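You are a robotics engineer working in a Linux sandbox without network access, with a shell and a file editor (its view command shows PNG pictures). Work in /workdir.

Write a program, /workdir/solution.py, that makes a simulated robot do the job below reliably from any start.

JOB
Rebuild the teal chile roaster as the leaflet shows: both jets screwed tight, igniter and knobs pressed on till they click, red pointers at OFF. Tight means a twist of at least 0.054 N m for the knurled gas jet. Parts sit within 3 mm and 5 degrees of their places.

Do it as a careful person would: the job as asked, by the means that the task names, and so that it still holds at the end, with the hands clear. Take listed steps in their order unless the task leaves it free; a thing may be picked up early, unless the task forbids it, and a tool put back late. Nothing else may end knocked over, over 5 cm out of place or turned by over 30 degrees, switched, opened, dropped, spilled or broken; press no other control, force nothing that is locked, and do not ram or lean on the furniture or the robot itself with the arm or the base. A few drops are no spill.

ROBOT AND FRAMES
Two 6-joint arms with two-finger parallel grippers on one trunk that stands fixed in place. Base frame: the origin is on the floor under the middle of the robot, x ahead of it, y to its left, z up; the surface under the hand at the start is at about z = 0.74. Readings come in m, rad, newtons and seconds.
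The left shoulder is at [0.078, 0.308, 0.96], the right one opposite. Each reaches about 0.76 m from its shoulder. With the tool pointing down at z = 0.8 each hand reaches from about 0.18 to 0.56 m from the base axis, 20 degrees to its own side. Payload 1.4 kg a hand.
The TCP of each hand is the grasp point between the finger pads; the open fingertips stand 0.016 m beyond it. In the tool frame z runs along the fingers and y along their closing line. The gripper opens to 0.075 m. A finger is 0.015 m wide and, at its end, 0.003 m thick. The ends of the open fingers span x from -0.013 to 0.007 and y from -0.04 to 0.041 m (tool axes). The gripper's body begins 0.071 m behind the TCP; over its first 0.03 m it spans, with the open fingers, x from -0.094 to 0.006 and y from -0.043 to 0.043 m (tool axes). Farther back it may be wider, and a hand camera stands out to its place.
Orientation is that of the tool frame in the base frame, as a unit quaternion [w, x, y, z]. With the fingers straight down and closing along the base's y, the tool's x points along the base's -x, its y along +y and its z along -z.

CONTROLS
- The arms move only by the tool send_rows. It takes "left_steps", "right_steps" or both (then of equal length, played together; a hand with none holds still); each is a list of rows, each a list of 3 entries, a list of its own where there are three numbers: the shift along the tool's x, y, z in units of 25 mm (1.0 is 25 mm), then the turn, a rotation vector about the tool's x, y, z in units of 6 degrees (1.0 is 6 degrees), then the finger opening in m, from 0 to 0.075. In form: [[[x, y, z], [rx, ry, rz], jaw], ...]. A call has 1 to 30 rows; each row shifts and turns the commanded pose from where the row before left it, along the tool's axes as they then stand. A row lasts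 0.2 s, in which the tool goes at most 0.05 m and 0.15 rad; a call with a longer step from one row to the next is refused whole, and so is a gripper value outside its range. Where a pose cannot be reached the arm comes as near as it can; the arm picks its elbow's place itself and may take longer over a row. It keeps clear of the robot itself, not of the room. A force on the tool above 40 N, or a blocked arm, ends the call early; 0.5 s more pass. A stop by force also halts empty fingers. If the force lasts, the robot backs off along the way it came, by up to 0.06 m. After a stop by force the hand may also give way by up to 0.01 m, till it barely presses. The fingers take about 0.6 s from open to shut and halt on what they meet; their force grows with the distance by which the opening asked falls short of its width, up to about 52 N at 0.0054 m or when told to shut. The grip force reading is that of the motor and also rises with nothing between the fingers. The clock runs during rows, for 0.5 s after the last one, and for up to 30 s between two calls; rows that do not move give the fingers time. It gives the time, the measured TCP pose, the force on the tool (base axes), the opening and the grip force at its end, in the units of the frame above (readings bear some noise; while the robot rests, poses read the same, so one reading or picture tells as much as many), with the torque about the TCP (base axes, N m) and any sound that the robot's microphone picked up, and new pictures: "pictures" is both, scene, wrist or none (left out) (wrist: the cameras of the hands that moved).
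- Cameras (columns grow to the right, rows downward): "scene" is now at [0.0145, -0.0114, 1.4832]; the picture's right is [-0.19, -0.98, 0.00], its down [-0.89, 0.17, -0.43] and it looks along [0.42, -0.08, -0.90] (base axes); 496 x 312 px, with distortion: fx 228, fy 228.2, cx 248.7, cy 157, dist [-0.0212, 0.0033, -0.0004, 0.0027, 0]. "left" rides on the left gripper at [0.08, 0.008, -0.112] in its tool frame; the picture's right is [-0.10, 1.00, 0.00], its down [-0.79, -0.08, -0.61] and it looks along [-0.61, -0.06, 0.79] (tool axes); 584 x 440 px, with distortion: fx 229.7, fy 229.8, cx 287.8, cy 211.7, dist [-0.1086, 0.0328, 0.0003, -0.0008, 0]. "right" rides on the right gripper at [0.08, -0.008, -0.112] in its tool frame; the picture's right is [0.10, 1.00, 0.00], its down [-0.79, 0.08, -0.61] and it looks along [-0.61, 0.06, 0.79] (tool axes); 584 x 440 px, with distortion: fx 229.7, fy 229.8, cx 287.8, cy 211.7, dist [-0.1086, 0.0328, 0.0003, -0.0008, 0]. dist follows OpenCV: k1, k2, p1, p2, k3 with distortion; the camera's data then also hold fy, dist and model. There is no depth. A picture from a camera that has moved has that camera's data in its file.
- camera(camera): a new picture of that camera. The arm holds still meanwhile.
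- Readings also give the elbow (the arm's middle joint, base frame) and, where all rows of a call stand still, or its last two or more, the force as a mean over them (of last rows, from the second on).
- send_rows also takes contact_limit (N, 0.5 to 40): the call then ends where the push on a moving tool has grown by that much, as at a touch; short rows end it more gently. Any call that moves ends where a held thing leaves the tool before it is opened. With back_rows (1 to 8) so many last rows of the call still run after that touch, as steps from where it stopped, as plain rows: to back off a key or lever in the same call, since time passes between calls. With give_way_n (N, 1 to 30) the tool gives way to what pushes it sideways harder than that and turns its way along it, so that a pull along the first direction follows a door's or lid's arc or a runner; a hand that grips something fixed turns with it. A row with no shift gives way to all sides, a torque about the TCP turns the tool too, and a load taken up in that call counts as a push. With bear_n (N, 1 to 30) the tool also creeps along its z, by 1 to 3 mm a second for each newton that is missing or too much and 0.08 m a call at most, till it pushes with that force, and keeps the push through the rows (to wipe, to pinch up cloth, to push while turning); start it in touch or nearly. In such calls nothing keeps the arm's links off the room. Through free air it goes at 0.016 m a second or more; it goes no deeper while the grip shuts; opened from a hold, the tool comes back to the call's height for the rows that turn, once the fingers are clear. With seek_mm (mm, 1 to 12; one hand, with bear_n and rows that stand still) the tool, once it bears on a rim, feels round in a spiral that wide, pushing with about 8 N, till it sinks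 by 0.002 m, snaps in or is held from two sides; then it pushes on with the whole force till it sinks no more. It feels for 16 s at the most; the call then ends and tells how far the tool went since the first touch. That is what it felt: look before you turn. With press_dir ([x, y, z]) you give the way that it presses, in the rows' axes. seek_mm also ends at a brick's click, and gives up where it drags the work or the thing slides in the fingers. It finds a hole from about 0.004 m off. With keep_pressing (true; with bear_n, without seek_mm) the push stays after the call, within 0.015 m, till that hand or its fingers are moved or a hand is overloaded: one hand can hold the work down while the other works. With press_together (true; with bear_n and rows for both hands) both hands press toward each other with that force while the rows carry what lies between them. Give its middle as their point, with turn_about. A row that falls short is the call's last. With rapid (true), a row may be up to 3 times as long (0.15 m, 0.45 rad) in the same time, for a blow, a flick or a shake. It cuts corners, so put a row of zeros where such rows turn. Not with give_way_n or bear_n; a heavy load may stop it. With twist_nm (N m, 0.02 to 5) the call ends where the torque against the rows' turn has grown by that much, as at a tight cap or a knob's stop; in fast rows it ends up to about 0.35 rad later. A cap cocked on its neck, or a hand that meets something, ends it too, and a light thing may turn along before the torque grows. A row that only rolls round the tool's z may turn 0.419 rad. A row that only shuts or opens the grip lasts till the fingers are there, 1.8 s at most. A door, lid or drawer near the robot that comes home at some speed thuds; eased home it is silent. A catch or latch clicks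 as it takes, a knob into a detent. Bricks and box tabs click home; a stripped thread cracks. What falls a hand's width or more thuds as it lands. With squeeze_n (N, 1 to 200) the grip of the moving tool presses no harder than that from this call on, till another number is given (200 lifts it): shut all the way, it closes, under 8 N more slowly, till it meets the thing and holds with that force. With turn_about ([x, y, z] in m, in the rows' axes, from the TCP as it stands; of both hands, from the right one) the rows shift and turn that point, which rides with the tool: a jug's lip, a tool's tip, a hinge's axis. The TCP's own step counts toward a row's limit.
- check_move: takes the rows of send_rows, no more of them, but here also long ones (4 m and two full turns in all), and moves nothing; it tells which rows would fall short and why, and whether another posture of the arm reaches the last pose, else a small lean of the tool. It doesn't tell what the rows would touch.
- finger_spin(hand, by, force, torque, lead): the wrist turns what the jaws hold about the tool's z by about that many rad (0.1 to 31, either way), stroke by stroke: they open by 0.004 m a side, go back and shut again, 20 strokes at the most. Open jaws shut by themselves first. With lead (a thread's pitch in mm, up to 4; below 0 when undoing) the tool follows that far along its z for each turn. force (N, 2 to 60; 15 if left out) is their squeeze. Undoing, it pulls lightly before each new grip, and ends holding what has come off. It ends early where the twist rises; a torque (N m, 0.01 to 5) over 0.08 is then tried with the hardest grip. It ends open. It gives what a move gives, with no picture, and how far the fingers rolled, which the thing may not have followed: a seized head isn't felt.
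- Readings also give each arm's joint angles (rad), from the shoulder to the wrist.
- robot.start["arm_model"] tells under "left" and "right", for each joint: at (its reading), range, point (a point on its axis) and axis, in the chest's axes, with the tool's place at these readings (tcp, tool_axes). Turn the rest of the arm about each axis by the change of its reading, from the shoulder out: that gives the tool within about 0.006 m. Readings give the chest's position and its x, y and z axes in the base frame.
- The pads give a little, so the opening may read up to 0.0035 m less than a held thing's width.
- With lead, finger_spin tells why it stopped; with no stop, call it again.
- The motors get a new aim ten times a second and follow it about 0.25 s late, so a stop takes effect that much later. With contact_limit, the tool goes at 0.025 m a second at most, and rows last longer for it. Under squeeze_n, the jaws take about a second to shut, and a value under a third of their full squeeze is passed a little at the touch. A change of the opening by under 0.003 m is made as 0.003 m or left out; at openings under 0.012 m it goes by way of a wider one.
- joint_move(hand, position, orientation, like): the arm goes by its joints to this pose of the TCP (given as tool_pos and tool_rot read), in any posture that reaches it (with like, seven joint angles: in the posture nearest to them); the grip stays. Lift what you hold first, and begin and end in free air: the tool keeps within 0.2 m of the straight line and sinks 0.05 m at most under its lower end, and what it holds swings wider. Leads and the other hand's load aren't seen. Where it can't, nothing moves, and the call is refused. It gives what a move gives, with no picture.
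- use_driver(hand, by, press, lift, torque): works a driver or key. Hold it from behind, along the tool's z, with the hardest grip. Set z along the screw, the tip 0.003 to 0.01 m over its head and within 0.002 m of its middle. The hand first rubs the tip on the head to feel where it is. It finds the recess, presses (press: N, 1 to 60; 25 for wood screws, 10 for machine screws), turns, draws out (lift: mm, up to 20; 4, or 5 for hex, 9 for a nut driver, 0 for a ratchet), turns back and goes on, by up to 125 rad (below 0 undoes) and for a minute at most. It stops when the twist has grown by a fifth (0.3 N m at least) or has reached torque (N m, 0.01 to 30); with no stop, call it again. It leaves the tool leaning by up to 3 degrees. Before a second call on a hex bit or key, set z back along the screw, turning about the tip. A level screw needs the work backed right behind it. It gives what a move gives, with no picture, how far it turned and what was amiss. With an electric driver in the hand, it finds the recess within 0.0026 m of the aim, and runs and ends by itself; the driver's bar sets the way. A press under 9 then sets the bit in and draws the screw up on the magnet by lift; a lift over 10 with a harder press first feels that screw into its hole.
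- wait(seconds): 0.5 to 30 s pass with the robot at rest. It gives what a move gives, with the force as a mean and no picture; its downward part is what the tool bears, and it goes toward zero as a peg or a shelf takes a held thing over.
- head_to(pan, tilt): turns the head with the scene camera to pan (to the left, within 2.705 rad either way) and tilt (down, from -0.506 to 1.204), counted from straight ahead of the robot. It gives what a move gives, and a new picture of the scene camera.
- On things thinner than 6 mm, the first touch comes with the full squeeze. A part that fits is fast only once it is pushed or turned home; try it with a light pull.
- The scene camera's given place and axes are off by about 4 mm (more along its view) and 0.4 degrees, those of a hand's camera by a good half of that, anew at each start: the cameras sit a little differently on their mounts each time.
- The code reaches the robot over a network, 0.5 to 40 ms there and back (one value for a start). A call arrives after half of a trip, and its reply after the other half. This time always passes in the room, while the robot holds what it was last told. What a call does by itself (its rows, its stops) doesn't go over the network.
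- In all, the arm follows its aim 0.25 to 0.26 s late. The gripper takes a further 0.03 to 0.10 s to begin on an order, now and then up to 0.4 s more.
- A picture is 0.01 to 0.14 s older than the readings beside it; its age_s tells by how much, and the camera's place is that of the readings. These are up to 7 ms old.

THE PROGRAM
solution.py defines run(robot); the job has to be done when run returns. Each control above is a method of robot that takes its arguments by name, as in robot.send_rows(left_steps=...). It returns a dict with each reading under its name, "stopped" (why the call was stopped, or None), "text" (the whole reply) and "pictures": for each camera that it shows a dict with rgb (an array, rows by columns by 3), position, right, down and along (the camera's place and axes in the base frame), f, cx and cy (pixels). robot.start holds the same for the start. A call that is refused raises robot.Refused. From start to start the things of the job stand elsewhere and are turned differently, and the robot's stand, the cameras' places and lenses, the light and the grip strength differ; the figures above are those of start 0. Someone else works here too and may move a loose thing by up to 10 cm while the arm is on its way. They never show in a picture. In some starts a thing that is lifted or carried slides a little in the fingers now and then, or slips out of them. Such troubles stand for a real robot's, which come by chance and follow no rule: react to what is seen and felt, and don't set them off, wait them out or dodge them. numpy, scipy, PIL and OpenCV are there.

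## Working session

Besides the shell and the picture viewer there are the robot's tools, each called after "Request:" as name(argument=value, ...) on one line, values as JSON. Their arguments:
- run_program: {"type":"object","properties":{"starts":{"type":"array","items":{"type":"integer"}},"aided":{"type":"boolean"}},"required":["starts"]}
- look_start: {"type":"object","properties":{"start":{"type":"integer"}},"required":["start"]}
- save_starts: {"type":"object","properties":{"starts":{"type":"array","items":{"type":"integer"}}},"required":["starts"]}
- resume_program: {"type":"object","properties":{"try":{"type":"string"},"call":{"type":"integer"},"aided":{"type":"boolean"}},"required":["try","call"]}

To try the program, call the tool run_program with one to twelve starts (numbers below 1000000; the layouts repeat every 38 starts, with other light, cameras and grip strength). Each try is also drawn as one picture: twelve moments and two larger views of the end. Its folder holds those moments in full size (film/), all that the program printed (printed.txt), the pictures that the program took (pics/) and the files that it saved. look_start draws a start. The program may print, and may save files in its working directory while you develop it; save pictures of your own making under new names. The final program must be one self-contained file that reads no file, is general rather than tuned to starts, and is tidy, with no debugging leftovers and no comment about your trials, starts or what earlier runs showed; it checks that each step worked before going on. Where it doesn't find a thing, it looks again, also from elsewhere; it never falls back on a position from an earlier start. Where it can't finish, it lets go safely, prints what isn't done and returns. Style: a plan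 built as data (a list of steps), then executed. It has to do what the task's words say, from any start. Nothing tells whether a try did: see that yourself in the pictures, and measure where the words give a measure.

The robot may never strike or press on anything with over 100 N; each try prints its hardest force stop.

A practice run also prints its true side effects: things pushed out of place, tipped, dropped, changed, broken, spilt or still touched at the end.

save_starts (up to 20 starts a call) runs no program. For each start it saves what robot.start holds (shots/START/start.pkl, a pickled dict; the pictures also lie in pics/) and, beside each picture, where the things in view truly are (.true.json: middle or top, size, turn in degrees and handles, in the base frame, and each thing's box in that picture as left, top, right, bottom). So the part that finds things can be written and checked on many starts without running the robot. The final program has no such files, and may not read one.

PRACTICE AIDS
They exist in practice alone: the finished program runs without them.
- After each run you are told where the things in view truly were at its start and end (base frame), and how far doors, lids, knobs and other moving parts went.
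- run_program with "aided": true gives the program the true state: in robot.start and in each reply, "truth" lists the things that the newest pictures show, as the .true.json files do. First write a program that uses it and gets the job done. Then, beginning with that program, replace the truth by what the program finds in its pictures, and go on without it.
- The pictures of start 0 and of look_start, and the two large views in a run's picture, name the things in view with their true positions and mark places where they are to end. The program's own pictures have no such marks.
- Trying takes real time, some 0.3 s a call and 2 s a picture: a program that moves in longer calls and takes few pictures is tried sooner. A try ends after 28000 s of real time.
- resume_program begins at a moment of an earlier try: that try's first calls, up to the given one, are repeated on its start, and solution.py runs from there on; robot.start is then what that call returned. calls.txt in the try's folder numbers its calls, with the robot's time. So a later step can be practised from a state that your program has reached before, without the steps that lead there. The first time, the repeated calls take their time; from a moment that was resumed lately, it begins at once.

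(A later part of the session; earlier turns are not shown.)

```bash
cd /workdir/src; cat 00* 05* 10_geometry* 20_arm* 30_solids*
```

```text
def note(*a, **k):
    pass


import itertools
from dataclasses import dataclass
from functools import cache, cached_property

import cv2
import numpy as np
from scipy.linalg import block_diag
from scipy.spatial import ConvexHull
from scipy.spatial.transform import Rotation


class Trouble(Exception):
    """A step did not work out."""


class Unseen(Trouble):
    """A thing is out of view."""


# ---------------------------------------------------------------- geometry
# Lengths are in mm, poses are 4 x 4 matrices, and a twist is a shift and a
# rotation vector in base axes, taken about the pose's own origin.

def frame(p=(0, 0, 0), w=(0, 0, 0)):
    T = np.eye(4)
    T[:3, :3] = cv2.Rodrigues(np.array(w, float))[0]
    T[:3, 3] = p
    return T


def at(x, y, z, yaw=0.0):
    return frame((x, y, z), (0, 0, np.radians(yaw)))


def inv(T):
    return np.linalg.inv(T)


def carry(T, points):
    """Points as one pose, or each of many, carries them."""
    if T.ndim > 2:
        return points @ T[..., :3, :3].swapaxes(-1, -2) + T[..., None, :3, 3]
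    return np.asarray(points, float) @ T[:3, :3].T + T[:3, 3]


def twist(A, B):
    """The twist that takes pose B to pose A."""
    turn = Rotation.from_matrix(A[:3, :3] @ B[:3, :3].T).as_rotvec()
    return np.r_[A[:3, 3] - B[:3, 3], turn]


def nudge(T, d):
    out = frame(w=d[3:]) @ T
    out[..., :3, 3] = T[..., :3, 3] + d[:3]
    return out


def raised(T, height):
    return at(0, 0, height) @ T


def yaw_of(T):
    return np.degrees(np.arctan2(T[1, 0] - T[0, 1], T[0, 0] + T[1, 1]))


def tilt_of(T):
    return np.degrees(np.arccos(np.clip(abs(T[..., 2, 2]), 0, 1)))


def wrap(angle, period=360.0):
    return (angle + period / 2) % period - period / 2


def norm(v):
    return np.linalg.norm(v, axis=-1)


def hand_pose(p, yaw=0.0, lean=0.0, side=0.0):
    """Fingers down at p, turned by yaw, their tips leaning ahead and to the left."""
    down = np.diag([-1.0, 1, -1, 1])
    return (at(*p, yaw) @ frame(w=(np.radians(side), 0, 0))
            @ frame(w=(0, -np.radians(lean), 0)) @ down)


# -------------------------------------------------------------- kinematics

SHOULDER = {"left": np.array([60.0, 300, 960]), "right": np.array([60.0, -300, 960])}
LINKS = (0.0, 20.0, 264.0, 252.2, 73.9, 0.0)    # along x, before each joint
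AXES = np.eye(3)[[2, 1, 1, 1, 2, 0]]
FLANGE = frame((166.4, 0, -44), (0, np.pi / 2, 0))
LOW = np.array([-2.0, -3.0, 0.25, -1.29, -1.5, -2.05])
HIGH = np.array([2.0, 0.45, 2.7, 1.77, 1.5, 2.05])
STIFFNESS = np.array([80e3, 80e3, 80e3, 10e3, 10e3, 10e3])    # N mm / rad


def forward(side, q):
    """Tool pose and Jacobian at the joint angles q."""
    T = frame(SHOULDER[side])
    points, axes = [], []
    for link, axis, angle in zip(LINKS, AXES, q):
        T = T @ frame((link, 0, 0), axis * angle)
        points.append(T[:3, 3])
        axes.append(T[:3, :3] @ axis)
    T = T @ FLANGE
    return T, np.vstack([np.cross(axes, T[:3, 3] - points).T, np.transpose(axes)])


def inverse(side, T, least_bend=0.0):
    """Joint angles for one pose or many.

    A pose that would stretch the elbow beyond least_bend is drawn in toward
    the shoulder at the same height."""
    x, z = T[..., :3, 0], T[..., :3, 2]
    w = T[..., :3, 3] - FLANGE[0, 3] * z + FLANGE[2, 3] * x - SHOULDER[side]
    swing = np.arctan2(w[..., 1], w[..., 0])
    out = np.stack([np.cos(swing), np.sin(swing), 0 * swing], -1)
    down = np.arctan2(-z[..., 2], (z * out).sum(-1))
    aside = np.arcsin(np.clip(np.cross(out, z)[..., 2], -1, 1))
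    k = np.sin(down)[..., None] * out + np.cos(down)[..., None] * [0, 0, 1]
    roll = np.arctan2((x * np.cross(k, z)).sum(-1), -(x * k).sum(-1))
    a, b = LINKS[2:4]
    r = norm(w[..., :2]) - LINKS[1] - LINKS[4] * np.cos(down)
    h = w[..., 2] + LINKS[4] * np.sin(down)
    r = np.minimum(r, np.sqrt(np.maximum(a * a + b * b + 2 * a * b * np.cos(least_bend) - h * h, 1)))
    bend = np.arccos(np.clip((r * r + h * h - a * a - b * b) / (2 * a * b), -1, 1))
    lift = -np.arctan2(h, r) - np.arctan2(b * np.sin(bend), a + b * np.cos(bend))
    return np.stack([swing, lift, bend, down - lift - bend, aside, roll], -1)


# ------------------------------------------------------------------ solids
# A shape is a list of tubes and convex hulls, and a body is a shape and its pose.
# Each solid gives its edges as rows of (point, tangent), points on its surface
# and in its core, its footprint, and the distance at which rays enter it.

def segment(a, b, step):
    a, b = np.array(a, float), np.array(b, float)
    count = max(1, round(norm(b - a) / step))
    share = (np.arange(count)[:, None] + 0.5) / count
    return np.hstack([a + share * (b - a), np.tile((b - a) / norm(b - a), (count, 1))])


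def circle(centre, radius, step):
    count = max(8, round(2 * np.pi * radius / step))
    a = (np.arange(count) + 0.5) * 2 * np.pi / count
    c, s, zero = np.cos(a), np.sin(a), 0 * a
    return np.hstack([centre + radius * np.c_[c, s, zero], np.c_[-s, c, zero]])


def outline(corners, step):
    return np.vstack([segment(a, b, step) for a, b in zip(corners, np.roll(corners, -1, 0))])


def carry_edges(T, edges):
    return np.hstack([carry(T, edges[:, :3]), edges[:, 3:6] @ T[:3, :3].T, edges[:, 6:]])


def shadow(points):
    return points[ConvexHull(points[:, :2]).vertices]


class Tube:
    def __init__(self, colour, outer, z0, z1, inner=0.0, pose=np.eye(4)):
        self.colour, self.outer, self.inner = colour, outer, inner
        self.z0, self.z1, self.pose, self.back = z0, z1, pose, inv(pose)

    def rims(self, step):
        return [circle((0, 0, z), r, step) for r in (self.outer, self.inner) if r
                for z in (self.z0, self.z1)]

    def points(self, step):
        return carry(self.pose, np.vstack(self.rims(step))[:, :3])

    def core(self):
        radius = (self.outer + self.inner) / 2
        heights = np.interp([0.25, 0.5, 0.75], (0, 1), (self.z0, self.z1))
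        return carry(self.pose, np.vstack([circle((0, 0, z), radius, 10) for z in heights])[:, :3])

    def footprint(self, pose):
        """The outline from above, and that of the hole if there is one."""
        rims = [carry(pose @ self.pose, rim[:, :3]) for rim in self.rims(3)]
        return [shadow(np.vstack(rims[:2]))] + rims[3:]

    def edges(self, eye, step):
        eye = carry(self.back, eye)
        edges = self.rims(step)
        if norm(eye[:2]) > self.outer:
            half = np.arccos(self.outer / norm(eye[:2]))
            for a in np.arctan2(eye[1], eye[0]) + np.array([half, -half]):
                x, y = self.outer * np.cos(a), self.outer * np.sin(a)
                edges.append(segment((x, y, self.z0), (x, y, self.z1), step))
        return carry_edges(self.pose, np.vstack(edges))

    def entry(self, eye, rays):
        o, d = carry(self.back, eye), rays @ self.back[:3, :3].T + 1e-9
        a, b = (d[:, :2] ** 2).sum(1), d[:, :2] @ o[:2]

        def within(radius):
            half = np.sqrt(np.maximum(b * b - a * (o[:2] @ o[:2] - radius ** 2), 0))
            return (-b - half) / a, (-b + half) / a

        t0, t1 = (self.z0 - o[2]) / d[:, 2], (self.z1 - o[2]) / d[:, 2]
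        enter, leave = within(self.outer)
        enter = np.maximum(enter, np.minimum(t0, t1))
        leave = np.minimum(leave, np.maximum(t0, t1))
        bore_in, bore_out = within(self.inner)
        enter = np.where((enter > bore_in) & (enter < bore_out), bore_out, enter)
        return np.where((enter < leave) & (enter > 0), enter, np.inf)


class Hull:
    def __init__(self, colour, corners):
        self.colour = colour
        hull = ConvexHull(corners)
        self.planes = np.unique(hull.equations.round(6), axis=0)
        self.creases = [hull.points[np.delete(face, k)]
                        for i, face in enumerate(hull.simplices)
                        for k, j in enumerate(hull.neighbors[i])
                        if i < j and hull.equations[i, :3] @ hull.equations[j, :3] < 0.999]
        self.corners = hull.points[hull.vertices]

    def points(self, step):
        lines = [segment(a, b, step)[:, :3] for a, b in itertools.combinations(self.corners, 2)
                 if (self.planes @ np.r_[(a + b) / 2, 1]).max() > -0.01]
        points = np.vstack([self.corners, *lines])
        _, kept = np.unique((points / step).round(), axis=0, return_index=True)
        return np.vstack([self.corners, points[kept]])

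    def core(self):
        middle = self.corners.mean(0)
        points = self.points(np.ptp(self.corners, axis=0).max() / 4) - middle
        return np.vstack([middle + 0.4 * points[::2], middle + 0.85 * points])

    def footprint(self, pose):
        return [shadow(carry(pose, self.corners))]

    def edges(self, eye, step):
        return np.vstack([segment(a, b, step) for a, b in self.creases])

    def entry(self, eye, rays):
        rate = rays @ self.planes[:, :3].T + 1e-12
        t = -(self.planes[:, :3] @ eye + self.planes[:, 3]) / rate
        enter = np.where(rate < 0, t, -np.inf).max(1)
        leave = np.where(rate > 0, t, np.inf).min(1)
        return np.where((enter < leave) & (enter > 0), enter, np.inf)


def box(colour, xs, ys, zs, pose=np.eye(4)):
    return Hull(colour, carry(pose, list(itertools.product(xs, ys, zs))))


def points_on(shape, step):
    return np.vstack([solid.points(step) for solid in shape])


def cast(bodies, eye, rays):
    """Distance and colour of what each ray meets first among these bodies."""
    depth, colour = np.full(len(rays), np.inf), np.full(len(rays), NOTHING)
    for shape, pose in bodies:
        origin, local = carry(inv(pose), eye), rays @ pose[:3, :3]
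        for solid in shape:
            t = solid.entry(origin, local)
            colour[t < depth] = solid.colour
            depth = np.minimum(depth, t)
    return depth, colour


def paint(image, outlines, value, corner, step=1.0):
    """Fill a footprint in an image whose rows run along x and columns along y."""
    cells = [((points[:, :2] - corner) / step * 16)[:, ::-1].round().astype(np.int32)
             for points in outlines]
    return cv2.fillPoly(image, cells, value, shift=4)


TABLE = 740.0


class Relief:
    """The height of everything known, on a grid of one mm."""

    CORNER, SIZE = np.array([0, -800]), np.array([1000, 1600])

    def __init__(self, bodies):
        self.maps = {0: np.full(self.SIZE, TABLE, np.float32)}
        layers = [(carry(pose, solid.points(30))[:, 2].max(), solid.footprint(pose))
                  for shape, pose in bodies for solid in shape]
        for top, outlines in sorted(layers, key=lambda layer: layer[0]):
            paint(self.maps[0], outlines, max(TABLE, top), self.CORNER)

    def height(self, points, margin=0):
        """The greatest height within a margin around each point."""
        if margin not in self.maps:
            kernel = cv2.getStructuringElement(cv2.MORPH_ELLIPSE if margin < 10 else cv2.MORPH_RECT,
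                                               (2 * margin + 1,) * 2)
            self.maps[margin] = cv2.dilate(self.maps[0], kernel)
        cells = np.clip(points[..., :2] - self.CORNER + 0.5, 0, self.SIZE - 1).astype(int)
        return self.maps[margin][cells[..., 0], cells[..., 1]]

    def clearance(self, poses, points, margin):
        """By how much the points stay above everything, at one pose or at each of many."""
        points = carry(poses, points)
        return (points[..., 2] - self.height(points, margin)).min(-1)

cat: '00*': No such file or directory
```

```bash
cd /workdir/src; cat 40_vision* 50_roaster* 51_hand*
```

```text
# ------------------------------------------------------------------ vision

# Colours of solids. Where two meet, the edge is told by the first of them.
RED, BRASS, WHITE, BLACK, METAL, TEAL, WOOD, FINGER, NOTHING = range(9)
TABLE_GREEN = np.array([106, 128, 110], np.float32)


def ramp(x, low, high):
    return np.clip((x - low) / (high - low), 0, 1)


def camera_pose(picture):
    T = frame(1000 * np.array(picture["position"]))
    axes = np.transpose([picture["right"], picture["down"], picture["along"]])
    T[:3, :3] = Rotation.from_matrix(axes).as_matrix()
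    return T


class Shot:
    """A picture, its camera's pose, and the known bodies that may hide things in it."""

    def __init__(self, picture, pose, bodies=()):
        self.rgb, self.pose, self.bodies = picture["rgb"], pose, list(bodies)
        self.focal = np.array([picture["f"], picture.get("fy", picture["f"])])
        self.centre = np.array([picture["cx"], picture["cy"]])
        self.dist = np.array(picture.get("dist", np.zeros(5)), float)
        self.bands, self.likeness = colour_maps(self.rgb)
        self.landmarks = []    # those that were made out in it

    @property
    def eye(self):
        return self.pose[:3, 3]

    def project(self, points):
        Y = (np.asarray(points, float) - self.eye) @ self.pose[:3, :3]
        depth = np.maximum(Y[..., 2], 0.3 * norm(Y))
        x, y = Y[..., 0] / depth, Y[..., 1] / depth
        r2 = x * x + y * y
        k1, k2, p1, p2, k3 = self.dist
        gain = 1 + r2 * (k1 + r2 * (k2 + r2 * k3))
        u = x * gain + 2 * p1 * x * y + p2 * (r2 + 2 * x * x)
        v = y * gain + 2 * p2 * x * y + p1 * (r2 + 2 * y * y)
        return np.stack([u, v], -1) * self.focal + self.centre

    def rays(self, pixels):
        flat = ((np.asarray(pixels, float) - self.centre) / self.focal).reshape(-1, 1, 2)
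        flat = cv2.undistortPoints(flat, np.eye(3), self.dist)[:, 0]
        rays = np.c_[flat, np.ones(len(flat))] @ self.pose[:3, :3].T
        return rays / norm(rays)[:, None]

    def inside(self, pixels, border=3):
        size = np.array(self.rgb.shape[1::-1])
        return ((pixels >= border) & (pixels < size - border)).all(-1)

    def sample(self, image, pixels):
        """Values of an image at a two-dimensional array of pixel positions."""
        return np.concatenate([cv2.remap(image, np.float32(pixels[k:k + 30000]), None, cv2.INTER_LINEAR,
                                         borderMode=cv2.BORDER_REPLICATE)
                               for k in range(0, len(pixels), 30000)])

    def others(self, shape):
        return [body for body in self.bodies if body[0] is not shape]

    def sees(self, points, shape, pose=None, slack=1.0):
        """Which points on a shape lie in the picture, unhidden. Given its pose, it hides some itself."""
        bodies = self.others(shape) + ([] if pose is None else [(shape, pose)])
        rays = points - self.eye
        depth, _ = cast(bodies, self.eye, rays / norm(rays)[:, None])
        return self.inside(self.project(points)) & (depth > norm(rays) - slack)

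    @cached_property
    def unhidden(self):
        """An image that is 1 where the hand is out of the way."""
        pixels = np.mgrid[2:self.rgb.shape[1]:4, 2:self.rgb.shape[0]:4].T
        _, colour = cast(self.bodies[:1], self.eye, self.rays(pixels))
        free = cv2.erode(np.float32(colour != FINGER).reshape(pixels.shape[:2]), np.ones((3, 3)))
        return cv2.resize(free, self.rgb.shape[1::-1])

    def blank(self, bodies):
        """Take the colours of known bodies out, so that nothing else is found in them."""
        for shape, pose in bodies:
            for solid in shape:
                rim = cv2.convexHull(np.int32(self.project(carry(pose, solid.points(10))).round()))
                cv2.fillConvexPoly(self.likeness[solid.colour], rim, 0)
                cv2.polylines(self.likeness[solid.colour], [rim], True, 0, 4)

    def likeness_at(self, colour, points):
        """How like a colour a two-dimensional array of points looks, and which are in view."""
        pixels = self.project(points)
        seen = self.sample(self.unhidden, pixels) * self.inside(pixels)
        return self.sample(self.likeness[colour], pixels) * seen, seen


def colour_maps(rgb):
    """For each colour, a band in which it stands out and each pixel's likeness to it."""
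    rgb = cv2.GaussianBlur(rgb.astype(np.float32), (0, 0), 0.7)
    r, g, b = cv2.split(rgb)
    table = rgb[(g > 1.1 * r) & (g < 1.5 * r) & (g > 1.02 * b)]
    r, g, b = cv2.split(rgb * TABLE_GREEN / np.median([*table[::20], *[TABLE_GREEN] * 50], 0))
    level = (r + g + b) / 3 + 12
    red, yellow = (r - g) / level, (r + 0.5 * g - 1.5 * b) / (1.5 * level)
    teal, light, pale = (g + b - 2 * r) / (2 * level), np.log(level / 127), np.log((b + 12) / 122)
    tint = np.hypot(2 * red, yellow)
    bands = {RED: red / 2, BRASS: yellow, WHITE: pale, BLACK: -light, METAL: -tint,
             TEAL: teal, WOOD: red}
    grey = ramp(red, -0.125, -0.07) * ramp(tint, 0.42, 0.28)
    likeness = {RED: ramp(red, 0.3, 0.6), BRASS: ramp(yellow, 0.52, 0.68),
                WHITE: grey * ramp(tint, 0.33, 0.22) * ramp(light, -0.5, -0.1),
                BLACK: grey * ramp(light, -0.3, -0.6),
                METAL: grey * ramp(light, -0.9, -0.5), TEAL: ramp(teal, 0.35, 0.55),
                WOOD: ramp(red, 0.03, 0.12)}
    return np.dstack([bands[colour] for colour in range(FINGER)]), likeness


def edge_normals(shot, edges):
    """Pixel positions of edge points, and unit vectors toward the edges' left."""
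    pixels = shot.project(edges[:, :3])
    along = shot.project(edges[:, :3] + 0.1 * edges[:, 3:6]) - pixels
    along /= norm(along)[:, None] + 1e-12
    return pixels, np.c_[along[:, 1], -along[:, 0]]


def edge_profiles(shot, image, pixels, normals, reach):
    """The image across each edge point, in half pixels, smoothed along the edge."""
    steps = np.arange(-reach - 2, reach + 2.01, 0.5)
    across = pixels[:, None] + steps[:, None] * normals[:, None]
    along = 0.8 * np.c_[-normals[:, 1], normals[:, 0]][:, None]
    return sum(shot.sample(image, across + k * along) for k in (-1, 0, 1)) / 3


def best_peaks(response, reach):
    """Offset in pixels and weight of the best peak near the middle of each row."""
    steps = 0.5 * (np.arange(response.shape[1]) - (response.shape[1] - 1) / 2)
    middle = response[:, 1:-1]
    peaks = (middle >= response[:, :-2]) & (middle > response[:, 2:])
    merit = np.where(peaks, middle * np.exp(-(steps[1:-1] / reach) ** 2), 0)
    rows, best = np.arange(len(response)), merit.argmax(1) + 1
    before, peak, after = (response[rows, best + k] for k in (-1, 0, 1))
    found = merit.max(1) > 0
    offset = steps[best] + 0.25 * (before - after) / np.minimum(before - 2 * peak + after, -1e-9)
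    return np.where(found, offset, 0), np.where(found, ramp(peak, 0, 0.15) ** 2, 0)


@dataclass
class Fit:
    pose: np.ndarray
    score: float           # the share of the model's edges that were found in place
    count: int             # how many of its edge points were in view
    information: np.ndarray


def fit_edges(shot, model, guess, spread, reaches, start=None):
    """Move a model from a guess, or from another start, until its edges lie on the picture's.

    spread is the covariance of the guess, and reaches are the distances in
    pixels over which edges are looked for, round by round. Blur may swell or
    shrink the whole outline a little, which is fitted along with the pose."""
    pose, prior = guess if start is None else start, block_diag(inv(spread), model.swell ** -2)
    for reach in reaches:
        try:
            points, pixels, normals, offset, weight = model.measure(shot, pose, reach)
        except Unseen:
            return Fit(guess, 0.0, 0, 0 * spread)
        shifts = np.stack([((shot.project(points + 0.1 * e) - pixels) * normals).sum(1) / 0.1
                           for e in np.eye(3)], 1)
        J = np.c_[shifts, np.cross(points - pose[:3, 3], shifts), np.ones(len(points))]
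        step, pull = np.zeros(7), prior @ np.r_[twist(pose, guess), 0]
        for k in range(6):
            scale = max(0.6, 0.6 * reach * 0.7 ** k)
            robust = weight / (1 + ((offset - J @ step) / scale) ** 2) ** 2
            information = J.T @ (J * robust[:, None])
            step = np.linalg.solve(information + prior, J.T @ (robust * offset) - pull)
        pose = nudge(pose, step[:6])
    score = weight[abs(offset - J @ step) < 1].sum() / max(20, len(weight))
    information -= np.outer(information[6], information[6]) / (information + prior)[6, 6]
    return Fit(pose, score, len(weight), information[:6, :6])


def spread(shift, height, tilt, turn):
    """Covariance of a pose from its deviations in mm and degrees."""
    return np.diag(np.r_[shift, shift, height, np.radians([tilt, tilt, turn])] ** 2)


def grid(centre, reach, step):
    """Points at height zero, in rows along x and columns along y."""
    xs, ys = (np.arange(-r, r + 1e-6, s) for r, s in np.broadcast(np.broadcast_to(reach, 2), step))
    return np.dstack(np.meshgrid(centre[0] + xs, centre[1] + ys, 0.0, indexing="ij"))


def best_apart(places, scores, apart, count):
    """Indices of the best scores whose places lie apart from each other."""
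    scores, chosen = scores.copy(), []
    while len(chosen) < count and scores.max() > -np.inf:
        chosen.append(scores.argmax())
        scores[norm(places - places[chosen[-1]]) < apart] = -np.inf
    return chosen


# ------------------------------------------------------------- the roaster
# Its frame: origin in the middle of the burner on the top face, x toward the
# back, y to the left of someone who stands at the knobs.

STUDS = [(0.0, 22.3), (0.0, -22.3)]
SOCKET = (-75.1, 0.0)
STEMS = [(-139.8, 56.0), (-139.8, -56.0)]
SLOT_ANGLES = (45, 135, 225, 315)


class Roaster:
    name, level, swell = "roaster", 800.0, 0.001
    body = [box(TEAL, (-175, 110), (-125, 125), (-54, -1)),
            box(METAL, (-99, 104), (-118, 118), (-2, -0.7))]
    fittings = ([Tube(METAL, 45, 0, 6.6, 40.2), Tube(METAL, 9.4, 0, 8.7, pose=at(*SOCKET, 0))]
                + [Tube(BRASS, 3, 0, 9, pose=at(*p, 0)) for p in STUDS]
                + [Tube(BRASS, 3, 0, 17, pose=at(*p, 0)) for p in STEMS]
                + [box(METAL, (86, 117), (-7.5, 7.5), (0, 16.3), at(0, 0, 0, a))
                   for a in SLOT_ANGLES])
    shape = body + fittings

    def __init__(self):
        """Rows of point, tangent, band, order (1 a step, 2 a line) and sign."""
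        def oblong(x0, x1, half, z, step):
            return outline(np.array([(x0, -half, z), (x1, -half, z),
                                     (x1, half, z), (x0, half, z)]), step)

        plain, dark, paint = (BLACK, 1, 0), (BLACK, 1, 1), (BLACK, 2, -1)
        marks = [(oblong(-99.2, 104.3, 118.1, -0.7, 6), (TEAL, 1, -1)),
                 (circle((0, 0, 6.6), 45.1, 6), plain), (circle((0, 0, 6.6), 40.2, 5), plain),
                 (circle((*SOCKET, 8.7), 2.8, 2), dark), (circle((*SOCKET, 8.7), 9.4, 4), plain)]
        marks += [(carry_edges(at(0, 0, 0, a), oblong(89.6, 113.7, 3.75, 16.3, 3)), dark)
                  for a in SLOT_ANGLES]
        strokes = [(-2.1, 37.6, 7.1, 37.6), (-2.1, 31, 7.1, 31), (-2.1, 26, 7.1, 26),
                   (2.5, 35.8, 2.5, 32.8), (-0.6, -25.5, 5.2, -25.5), (-0.6, -26.5, -0.6, -30.5),
                   (27.9, 0.6, 34.3, 0.6), (34.3, -0.4, 34.3, -3.9),
                   (27.9, -6.4, 34.3, -6.4), (34.3, -7.4, 34.3, -10.9)]
        lettering = np.vstack([segment((a, b, 0), (c, d, 0), 2.5) for a, b, c, d in strokes]
                              + [circle((2.3, -35, 0), 2.9, 3), circle((31.1, 7.1, 0), 3.2, 3)])
        for stem in STEMS:
            marks += [(circle((*stem, 0.3), 6.9, 3), (BRASS, 1, 1)),
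                      (carry_edges(at(*stem, 0), lettering), paint)]
        self.edges = np.vstack([np.c_[rows, np.tile(kind, (len(rows), 1))] for rows, kind in marks])

    def measure(self, shot, pose, reach):
        edges = carry_edges(pose, self.edges)
        edges = edges[shot.sees(edges[:, :3], self.shape, pose, slack=3)]
        if len(edges) < 10:
            raise Unseen("the roaster is out of view")
        pixels, normals = edge_normals(shot, edges)
        band, order, sign = edges[:, 6].astype(int), edges[:, 7:8], edges[:, 8:9]
        profile = edge_profiles(shot, shot.bands, pixels, normals, reach)
        profile = profile[np.arange(len(edges)), :, band]
        response = np.where(order == 1, profile[:, 5:-1] - profile[:, 1:-5],
                            profile[:, 3:-3] - (profile[:, 6:] + profile[:, :-6]) / 2)
        response = np.where(sign == 0, abs(response), response * sign)
        return edges[:, :3], pixels, normals, *best_peaks(response, reach)

    def candidates(self, shot, guess, reach, step, turns, count):
        """The poses around a guess at which the teal in the picture fits best."""
        offsets, poses, scores = grid((0, 0), reach, step).reshape(-1, 3), [], []
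        for turn in turns:
            pose = guess @ at(0, 0, 0, turn)
            points = carry(pose, grid((-32, 0), (216, 180), 12).reshape(-1, 3))
            points = points[shot.sees(points, self.shape, pose, slack=40)]
            if len(points) == 0:
                raise Unseen("the roaster is out of view")
            rays = (points - shot.eye) / norm(points - shot.eye)[:, None]
            depth, colour = cast([(self.body, pose)], shot.eye, rays)
            points[colour != NOTHING] = (shot.eye + rays * depth[:, None])[colour != NOTHING]
            teal, _ = shot.likeness_at(TEAL, points + offsets[:, None])
            scores.append(teal @ np.where(colour == TEAL, 1.0, -0.7) / max(1, (colour == TEAL).sum()))
            poses += [frame(offset) @ pose for offset in offsets]
        scores, poses = np.concatenate(scores), np.array(poses)
        return poses[best_apart(poses[:, :3, 3], scores, 2 * step, count)]


ROASTER = Roaster()


# ------------------------------------------------------------- the gripper

FINGER_FACES = ([(6.5, 16), (-3, 15.5), (-12, 7), (-18, 0), (-34, -20), (6.5, -20)],    # x, z
                [(6.5, -20), (-34, -20), (-60, -40), (-100, -57), (-100, -66), (7, -66)])
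HAND_BODY = [box(FINGER, (-100, 7), (-45, 45), (-101, -66)),
             box(FINGER, (-76, -12), (-32, 32), (-200, -101))]
CAMERA_BODY = box(FINGER, (62, 93), (-26, 26), (-138, -100))
HAND_CORNERS = np.array([(x, sign * y, z) for sign in (1, -1) for x, y, z in (
    (5, 22, 16), (-12, 25, 7), (-34, 31, -20), (6, 31, -20), (-60, 36, -40), (-100, 45, -57),
    (7, 45, -66), (-100, 45, -101), (93, 26, -100), (93, 26, -138))])
PADS = at(1.5, 0, 12.5)    # where the fingertips hold small things


def finger_part(face, opening):
    corners = np.array([(x, opening / 2 + y, z) for x, z in face
                        for y in (0, np.interp(-z, (-16, 20, 66), (2.5, 11, 24)))])
    return [Hull(FINGER, corners * (1, sign, 1)) for sign in (1, -1)]


@cache
def hand_shape(opening):
    """The gripper in the tool frame, without its camera."""
    return [solid for face in FINGER_FACES for solid in finger_part(face, opening)] + HAND_BODY


@cache
def hand_points(opening):
    """Points on the two fingertips, and on the rest of the hand."""
    shape = hand_shape(opening)
    return points_on(shape[:2], 5), points_on(shape[2:] + [CAMERA_BODY], 18)


def pinch(point, yaw, lean=0.0):
    """The hand pose whose fingertips straddle an upright line and just reach down to a point."""
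    rise = 3.5 * np.cos(np.radians(lean)) + 5 * abs(np.sin(np.radians(lean)))
    return hand_pose(np.add(point, (0, 0, rise)), yaw, lean) @ inv(PADS)


class Fingers:
    """The outline of both fingers as their own camera sees it."""

    RIM = np.array([(-34, 0, -25), (-25.1, 0, -12), (-17.8, 0, 0), (-11.6, 0, 7), (-7.2, 0, 12),
                    (-2.9, 0, 15), (4.2, 0.9, 16), (6.2, 2.2, 16), (5, 3.7, 14), (5, 4.8, 8),
                    (5, 6.2, 0), (5, 8.6, -12), (5, 12.2, -20), (5, 16.3, -30), (5, 20.6, -40)])

    swell = 0.001

    def __init__(self, opening):
        rims = [(self.RIM + (0, opening / 2, 0)) * (1, sign, 1) for sign in (1, -1)]
        self.edges = np.vstack([segment(a, b, 2.5) for rim in rims for a, b in zip(rim, rim[1:])])

    def measure(self, shot, pose, reach):
        edges = carry_edges(pose, self.edges)
        pixels, normals = edge_normals(shot, edges)
        profile = edge_profiles(shot, np.exp(-shot.bands[..., BLACK] / 2), pixels, normals, reach)
        response = 2 * abs(profile[:, 5:-1] - profile[:, 1:-5]) / profile.mean(1, keepdims=True)
        return edges[:, :3], pixels, normals, *best_peaks(response, reach)
```

```bash
cd /workdir/src; cat 52_models* 54_parts* 60_calibration*
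```

```text
# ------------------------------------------------- finding things in pictures

def halo(solid, attitude=np.eye(4)):
    """Points around a solid, where its colour should have ended."""
    points = carry(attitude, solid.points(5))
    low, size = points.min(0), np.ptp(points, axis=0)
    rim = outline(shadow(points) * (1, 1, 0), size.max() / 6)
    margin = 3 + 0.3 * size[2] + 0.05 * size[:2].min()
    return rim[:, :3] + margin * np.cross(rim[:, 3:], (0, 0, 1)) + (0, 0, low[2] + size[2] / 2)


class Model:
    """A shape to look for. Its first solid is the one that tells most."""

    swell = 0.5    # pixels

    def __init__(self, name, shape):
        self.name, self.shape = name, shape
        self.cores = {}
        for colour in dict.fromkeys(solid.colour for solid in shape):
            points = np.vstack([solid.core() for solid in shape if solid.colour == colour])
            self.cores[colour] = np.random.default_rng(0).permutation(points)[:60]

    def measure(self, shot, pose, reach):
        """Points on the outline, and how far and how clearly the picture shows it beside them."""
        eye, own, others = carry(inv(pose), shot.eye), [(self.shape, pose)], shot.others(self.shape)
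        step = 2.5 * norm(eye) / shot.focal[0]
        edges = carry_edges(pose, np.vstack([solid.edges(eye, step) for solid in self.shape]))
        edges = edges[shot.sees(edges[:, :3], self.shape, pose, slack=0.2)]
        if len(edges) < 6:
            raise Unseen(f"the {self.name} is out of view")
        pixels, normals = edge_normals(shot, edges)
        left, right = (cast(own, shot.eye, shot.rays(pixels + k * normals))[1] for k in (1, -1))
        outward, inside = normals * np.where(left < right, -1, 1)[:, None], np.minimum(left, right)
        behind = cast(own + others, shot.eye, shot.rays(pixels + 2 * outward))[1]
        keep = (left != right) & ~((inside == BLACK) & np.isin(behind, (BLACK, FINGER)))
        if keep.sum() < 6:
            raise Unseen(f"the {self.name} is hidden")
        edges, pixels, outward, inside, behind = (a[keep] for a in (edges, pixels, outward, inside, behind))
        profile = edge_profiles(shot, shot.bands, pixels, outward, reach)
        rise = profile[:, 5:-1] - profile[:, 1:-5]
        response = np.where(behind < inside, 1, -1)[:, None] * rise[np.arange(len(edges)), :,
                                                                     np.minimum(inside, behind)]
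        return edges[:, :3], pixels, outward, *best_peaks(response + 0.3 * abs(rise[..., BLACK]), reach)

    def likeness(self, shot, attitude, places=np.zeros((1, 3))):
        """How well the colours in a picture suit this attitude at each of many places."""
        def share(colour, points):
            like, seen = shot.likeness_at(colour, places[:, None] + points)
            return like.sum(1) / np.maximum(seen.sum(1), 0.6 * len(points))

        first, *others = (share(colour, carry(attitude, points))
                          for colour, points in self.cores.items())
        return first + 0.3 * sum(others) - share(self.shape[0].colour, halo(self.shape[0], attitude))

    def guesses(self, shot, attitudes, places, count):
        """The likeliest poses among these attitudes at these places."""
        colour, poses, scores = self.shape[0].colour, [], []
        for attitude in attitudes:
            probes = places[:, None] + carry(attitude, self.cores[colour][:8])
            likely = places[shot.likeness_at(colour, probes)[0].mean(1) > 0.25]
            if len(likely):
                scores.append(self.likeness(shot, attitude, likely))
                poses.append(attitude + np.pad(likely[..., None], ((0, 0), (0, 1), (3, 0))))
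        if not poses:
            return []
        scores, poses = np.concatenate(scores), np.concatenate(poses)
        apart = 4 + 0.15 * np.ptp(self.cores[colour], axis=0).max()
        return [poses[k] for k in best_apart(poses[:, :3, 3], scores, apart, count) if scores[k] > 0.4]


class Landmark(Model):
    """A wooden thing that lies on the table and helps to calibrate the arms."""

    level = TABLE

    def candidates(self, shot, guess, reach, step, turns, count):
        places = grid(guess[:2, 3], reach, step).reshape(-1, 3) + (0, 0, TABLE)
        return self.guesses(shot, [at(0, 0, 0, yaw_of(guess) + a) for a in turns], places, count)


BOARD = Landmark("board", [box(WOOD, (-150, 150), (-137.5, 137.5), (0, 6))])
STAND = Landmark("stand", [box(WOOD, (-42.5, 42.5), (-135, 135), (0, 22))])
# Other people's things lie to the left of the board: low ones first, then tall ones.
KEEP_OUT = [box(WOOD, (-190, 250), (141, 400), (0, 45)), box(WOOD, (-190, 250), (177, 400), (0, 195))]


# --------------------------------------------------------------- the parts
# A part's frame has its origin under its middle, as it sits on the roaster.

import core
PCT, THR = 80, 0.05
ROUND = 15    # a round part is taken to look the same after every turn of so many degrees
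ALONG_X = frame(w=(0, np.pi / 2, 0))
LEANS = range(-20, 56, 5)


@dataclass(eq=False)
class Grip:
    poses: np.ndarray    # of the hand, in the part's frame
    width: float
    opening: int
    squeeze: int = 200

    def fits(self, width):
        return abs(width - self.width) < 3.5


def pinches(point, yaws=(0,), leans=LEANS):
    return np.array([pinch(point, yaw, lean) for yaw in yaws for lean in leans])


def table_pinches(rest, places, yaws, leans):
    """Grasps on a part that lies so, with the fingertips just off the table."""
    return inv(rest) @ np.vstack([pinches((x, y, 1.7), yaws, leans) for x, y in places])


def plate(corners):
    """A black piece that stands in the x-z plane."""
    return Hull(BLACK, [(x, y, z) for x, z in corners for y in (-3.65, 3.65)])


def lying(radius, middle):
    return at(-middle, 0, radius) @ ALONG_X


def headings(rest, period, step):
    """The distinct attitudes of a part that rests so and, upright, has this symmetry."""
    return [at(0, 0, 0, yaw) @ rest for yaw in range(0, period if abs(rest[2, 2]) > 0.9 else 360, step)]


@dataclass(eq=False)
class Kind(Model):
    name: str
    shape: list
    grips: list
    lift: float                 # so far above its seat, it is clear of it
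    count: int = 1
    weight: float = 0.0         # N
    symmetry: int = ROUND
    marks: int = 0              # so many of its last solids tell how it is turned
    play: float = 2.0           # so far off its seat, it still goes in
    enough: float = 1.2         # how much outline and colour together prove it to be there
    rests: tuple = (np.eye(4),)    # the ways in which it lies on flat ground
    homes: tuple = ()           # its places in the stand
    spare_turns: tuple = ()     # turns at which a seat can hold it between two grasps

    def __post_init__(self):
        super().__init__(self.name, self.shape)
        self.turns = np.array([at(0, 0, 0, yaw) for yaw in range(0, 360, self.symmetry)])
        self.surface = points_on(self.shape, 6)
        self.radius = int(norm(self.surface[:, :2]).max())
        self.lean = 2.5 + 150 / norm(self.surface).max()    # so aslant it may seem on its seat

    def best_turn(self, shot, pose):
        """The pose turned about the part's own axis to where its marks stand out, if they do."""
        poses = pose @ np.array([at(0, 0, 0, yaw) for yaw in np.arange(-0.5, 0.5, 1 / 180) * self.symmetry])
        contrast = np.zeros(len(poses))
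        for mark in self.shape[len(self.shape) - self.marks:]:
            inside, around = (shot.sample(shot.bands, shot.project(carry(poses, points)))[..., mark.colour]
                              for points in (mark.core(), halo(mark)))
            contrast += np.maximum(0, inside.mean(1) - np.percentile(around, PCT, axis=1))
        core.LAST = contrast
        return poses[contrast.argmax()] if contrast.max() > THR else pose

    def in_view(self, shot, pose):
        return (norm(pose[:3, 3] - shot.eye) < 420
                and shot.sees(carry(pose, self.surface), self.shape).mean() > 0.62)


@dataclass(eq=False)
class Part:
    kind: Kind
    pose: np.ndarray


JET = Kind(
    "gas jet", [Tube(BRASS, 7.6, -0.5, 11.5), Tube(BRASS, 3.1, 11.5, 15.8)],
    [Grip(pinches((0, 0, 3.5)), 13.7, 25, 25)], lift=9, count=2, play=1.5,
    homes=[at(x, 110, 22) for x in (-23, 23)])
FALLEN = lying(6, 19)
IGNITER = Kind(
    "igniter", [Tube(WHITE, 6.3, 10, 29), Tube(WHITE, 2.9, 29, 31.5), Tube(BRASS, 2.7, 0, 10)],
    [Grip(table_pinches(FALLEN, [(-3, y) for y in (-2, 0, 2)], (75, 90, 105, 255, 270, 285), (0, 20, 40)),
          31.5, 42, 25),
     Grip(table_pinches(FALLEN, [(x, 0) for x in (-5, 0, 6)], (0, 180), range(-30, 56, 5)), 10.6, 19, 40),
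     Grip(pinches((0, 0, 14), leans=range(-45, 56, 5)), 10.6, 26, 40)],
    lift=11, play=1.5, rests=[np.eye(4), FALLEN], homes=[at(0, 60, 13)])
BURNER = Kind(
    "burner body", [Tube(METAL, 56, 18, 24), Tube(METAL, 49.4, 0, 18), Tube(METAL, 35, 24, 28, 31),
                    Tube(METAL, 14.5, 24, 37), Tube(METAL, 9.5, 37, 43),
                    *(Tube(BLACK, 3.1, 24, 24.3, pose=at(0, y, 0)) for y in (22, -22))],
    [Grip(pinches((0, 0, 26), range(0, 180, 10)), 28.6, 44),
     Grip(pinches((0, 0, 38.5), range(0, 180, 10), range(60, 80, 4)), 18.5, 36)], lift=20, weight=2.3, symmetry=180, marks=2)
LARGE_RING = Kind(
    "large flame ring", [Tube(BRASS, 56.6, -0.5, 13.5, 37.2)],
    [Grip(pinches((0, 46.6, 5.5), (0, 180)), 19.2, 34)], lift=10, weight=4.0)
LARGE_COVER = Kind(
    "large flame cover", [Tube(BLACK, 60, 7.6, 9.8, 30), Tube(BLACK, 35, 0, 7.6, 32)],
    [Grip(pinches((0, 45, 3), (0, 180)), 30.2, 44)], lift=10, weight=2.5)
SMALL_RING = Kind(
    "small flame ring", [Tube(BRASS, 19.1, 0.4, 15.1, 12.3)],
    [Grip(pinches((0, 0, 4)), 35.8, 46)], lift=12, weight=0.8)
SMALL_COVER = Kind(
    "small flame cover", [Tube(BLACK, 22, 8, 12.6), Tube(BLACK, 9.5, 0, 8)],
    [Grip(pinches((0, 0, 3)), 42.6, 56)], lift=11, weight=0.8)
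SUPPORT = Kind(
    "pan support", [plate([(-11.5, 0), (11.5, 0), (11.5, 69.5), (-11.5, 69.5)]),
                    plate([(11.5, 48), (20.5, 58), (20.5, 69.5), (11.5, 69.5)]),
                    plate([(20.5, 58), (50, 64), (50, 69.5), (20.5, 69.5)]),
                    plate([(-11.5, 69.5), (-4, 69.5), (-4, 77), (-11.5, 77)])],
    [Grip(pinches((0, 0, 50), (0, 180), range(-30, 46, 5)), 7.6, 24)], lift=20, count=4, weight=0.6,
    symmetry=360, play=1.0, rests=[], homes=[at(0, y, 6) for y in (11, -29, -69, -109)],
    spare_turns=(0, 180))
KNOB = Kind(
    "gas knob", [Tube(WHITE, 19.8, 0, 13.5), box(WHITE, (-17.7, 17.7), (-5.5, 5.5), (13.5, 27.5)),
                 box(RED, (2.5, 15.5), (-1.5, 1.5), (27.5, 27.8))],
    [Grip(pinches((0, 0, 4), range(0, 360, 15)), 38.6, 54), Grip(pinches((0, 0, 16), (0, 180)), 10.9, 28)],
    lift=18, count=2, weight=0.3, symmetry=360, marks=1)
SCREEN = Kind(
    "roasting screen", [Tube(METAL, 100, 0, 7, 93), Tube(WOOD, 9.3, 112, 171, pose=at(0, 0, 26) @ ALONG_X)],
    [Grip(np.array([hand_pose((123, 0, 26), yaw, lean, side) @ at(0, 0, -6) for yaw in (0, 180)
                    for lean in range(-10, 31, 10) for side in range(-45, 46, 9)]), 19.0, 44)],
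    lift=14, weight=2.3, symmetry=360, marks=1, enough=1.6, spare_turns=(90, 180, 270))
KINDS = (SCREEN, LARGE_COVER, LARGE_RING, BURNER, SUPPORT, SMALL_COVER, KNOB, SMALL_RING, IGNITER, JET)


# ------------------------------------------------------------- calibration

LANDMARKS = (ROASTER, BOARD, STAND)


class Calibration:
    """A Kalman filter over the errors of both arms' readings and the landmarks' places.

    An arm's errors are joint offsets, a shift of its base, a shift and a turn of
    its tool, and a local rest that fades as the arm moves on."""

    LOCAL = np.r_[0.9, 0.9, 0.9, np.radians([0.4, 0.4, 0.2])]
    ARM = np.r_[np.radians([0.5, 0.5, 0.7, 3.5, 2.2, 2.8]), 4, 4, 5, 2, 2, 4, [0.007] * 3, LOCAL]
    STATES = dict(zip(("left", "right", *LANDMARKS), np.split(np.arange(51), (21, 42, 45, 48))))

    def __init__(self):
        self.state, self.covariance, self.last_q = np.zeros(51), np.zeros((51, 51)), {}
        for side in SHOULDER:
            # In the usual working posture, the base's shift makes up for the offsets.
            factors = np.eye(21)
            factors[6:9, :6] = -forward(side, np.array([0, -0.9, 1.2, 1.27, 0, 0]))[1][:3]
            factors *= self.ARM
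            self.covariance[np.ix_(*[self.STATES[side]] * 2)] = factors @ factors.T

    def place(self, landmark):
        x, y, yaw = self.state[self.STATES[landmark]]
        return at(x, y, landmark.level, np.degrees(yaw))

    def put(self, landmark, pose, shift, turn):
        """Start again from this pose of a landmark, good to so many mm and degrees."""
        states = self.STATES[landmark]
        self.state[states] = *pose[:2, 3], np.radians(yaw_of(pose))
        self.covariance[states, :] = self.covariance[:, states] = 0
        self.doubt(landmark, shift, turn)

    def doubt(self, landmark, shift, turn):
        states = self.STATES[landmark]
        self.covariance[states, states] += np.array([shift, shift, np.radians(turn)]) ** 2

    def errors(self, side):
        offsets, shift, tool, local = np.split(self.state[self.STATES[side]], (6, 9, 15))
        return offsets, frame(tool[:3], tool[3:]), local + np.r_[shift, 0, 0, 0]

    def pose(self, side, q):
        """Where the hand truly is at these readings of the joints."""
        offsets, tool, rest = self.errors(side)
        return nudge(forward(side, q + offsets)[0] @ tool, rest)

    def angles(self, side, poses, least_bend):
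        offsets, tool, rest = self.errors(side)
        return inverse(side, nudge(poses, -rest) @ inv(tool), least_bend) - offsets

    def moved_to(self, side, q):
        """Let the local error fade. A nearly straight arm's readings count for little."""
        keep = np.exp(-norm(q - self.last_q.get(side, q + 9)) / 0.5)
        local = self.STATES[side][-6:]
        self.state[local] *= keep
        self.covariance[local, :] *= keep
        self.covariance[:, local] *= keep
        size = self.LOCAL * (1 + np.array([8, 8, 8, 2, 2, 2]) * ramp(q[2], 0.85, 0.25) ** 2)
        self.covariance[local, local] += (1 - keep ** 2) * size ** 2
        self.last_q[side] = q

    def sensitivity(self, side, q, point, landmark=None):
        """How the twist by which a thing at this point seems off depends on the state."""
        T, J = forward(side, q + self.errors(side)[0])
        lever = np.eye(6)
        lever[:3, 3:] = np.cross(np.eye(3), point - T[:3, 3]).T
        H = np.zeros((6, 51))
        H[:, self.STATES[side]] = -lever @ np.hstack(
            [J, np.eye(6, 3), np.kron(np.eye(2), T[:3, :3]), np.eye(6)])
        if landmark:
            H[[0, 1, 5], self.STATES[landmark]] = 1
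        return H

    def spread(self, H):
        return H @ self.covariance @ H.T + spread(0.3, 0.3, 0.1, 0.1)

    def update(self, H, seen, information):
        """Take in the twist by which a landmark seemed off its expected pose."""
        noise = inv(information + 1e-3 * inv(self.spread(H))) + spread(0.1, 0.1, 0.03, 0.03)
        gain = self.covariance @ H.T @ inv(H @ self.covariance @ H.T + noise)
        self.state += gain @ seen
        self.covariance -= gain @ H @ self.covariance
        self.covariance = (self.covariance + self.covariance.T) / 2
```

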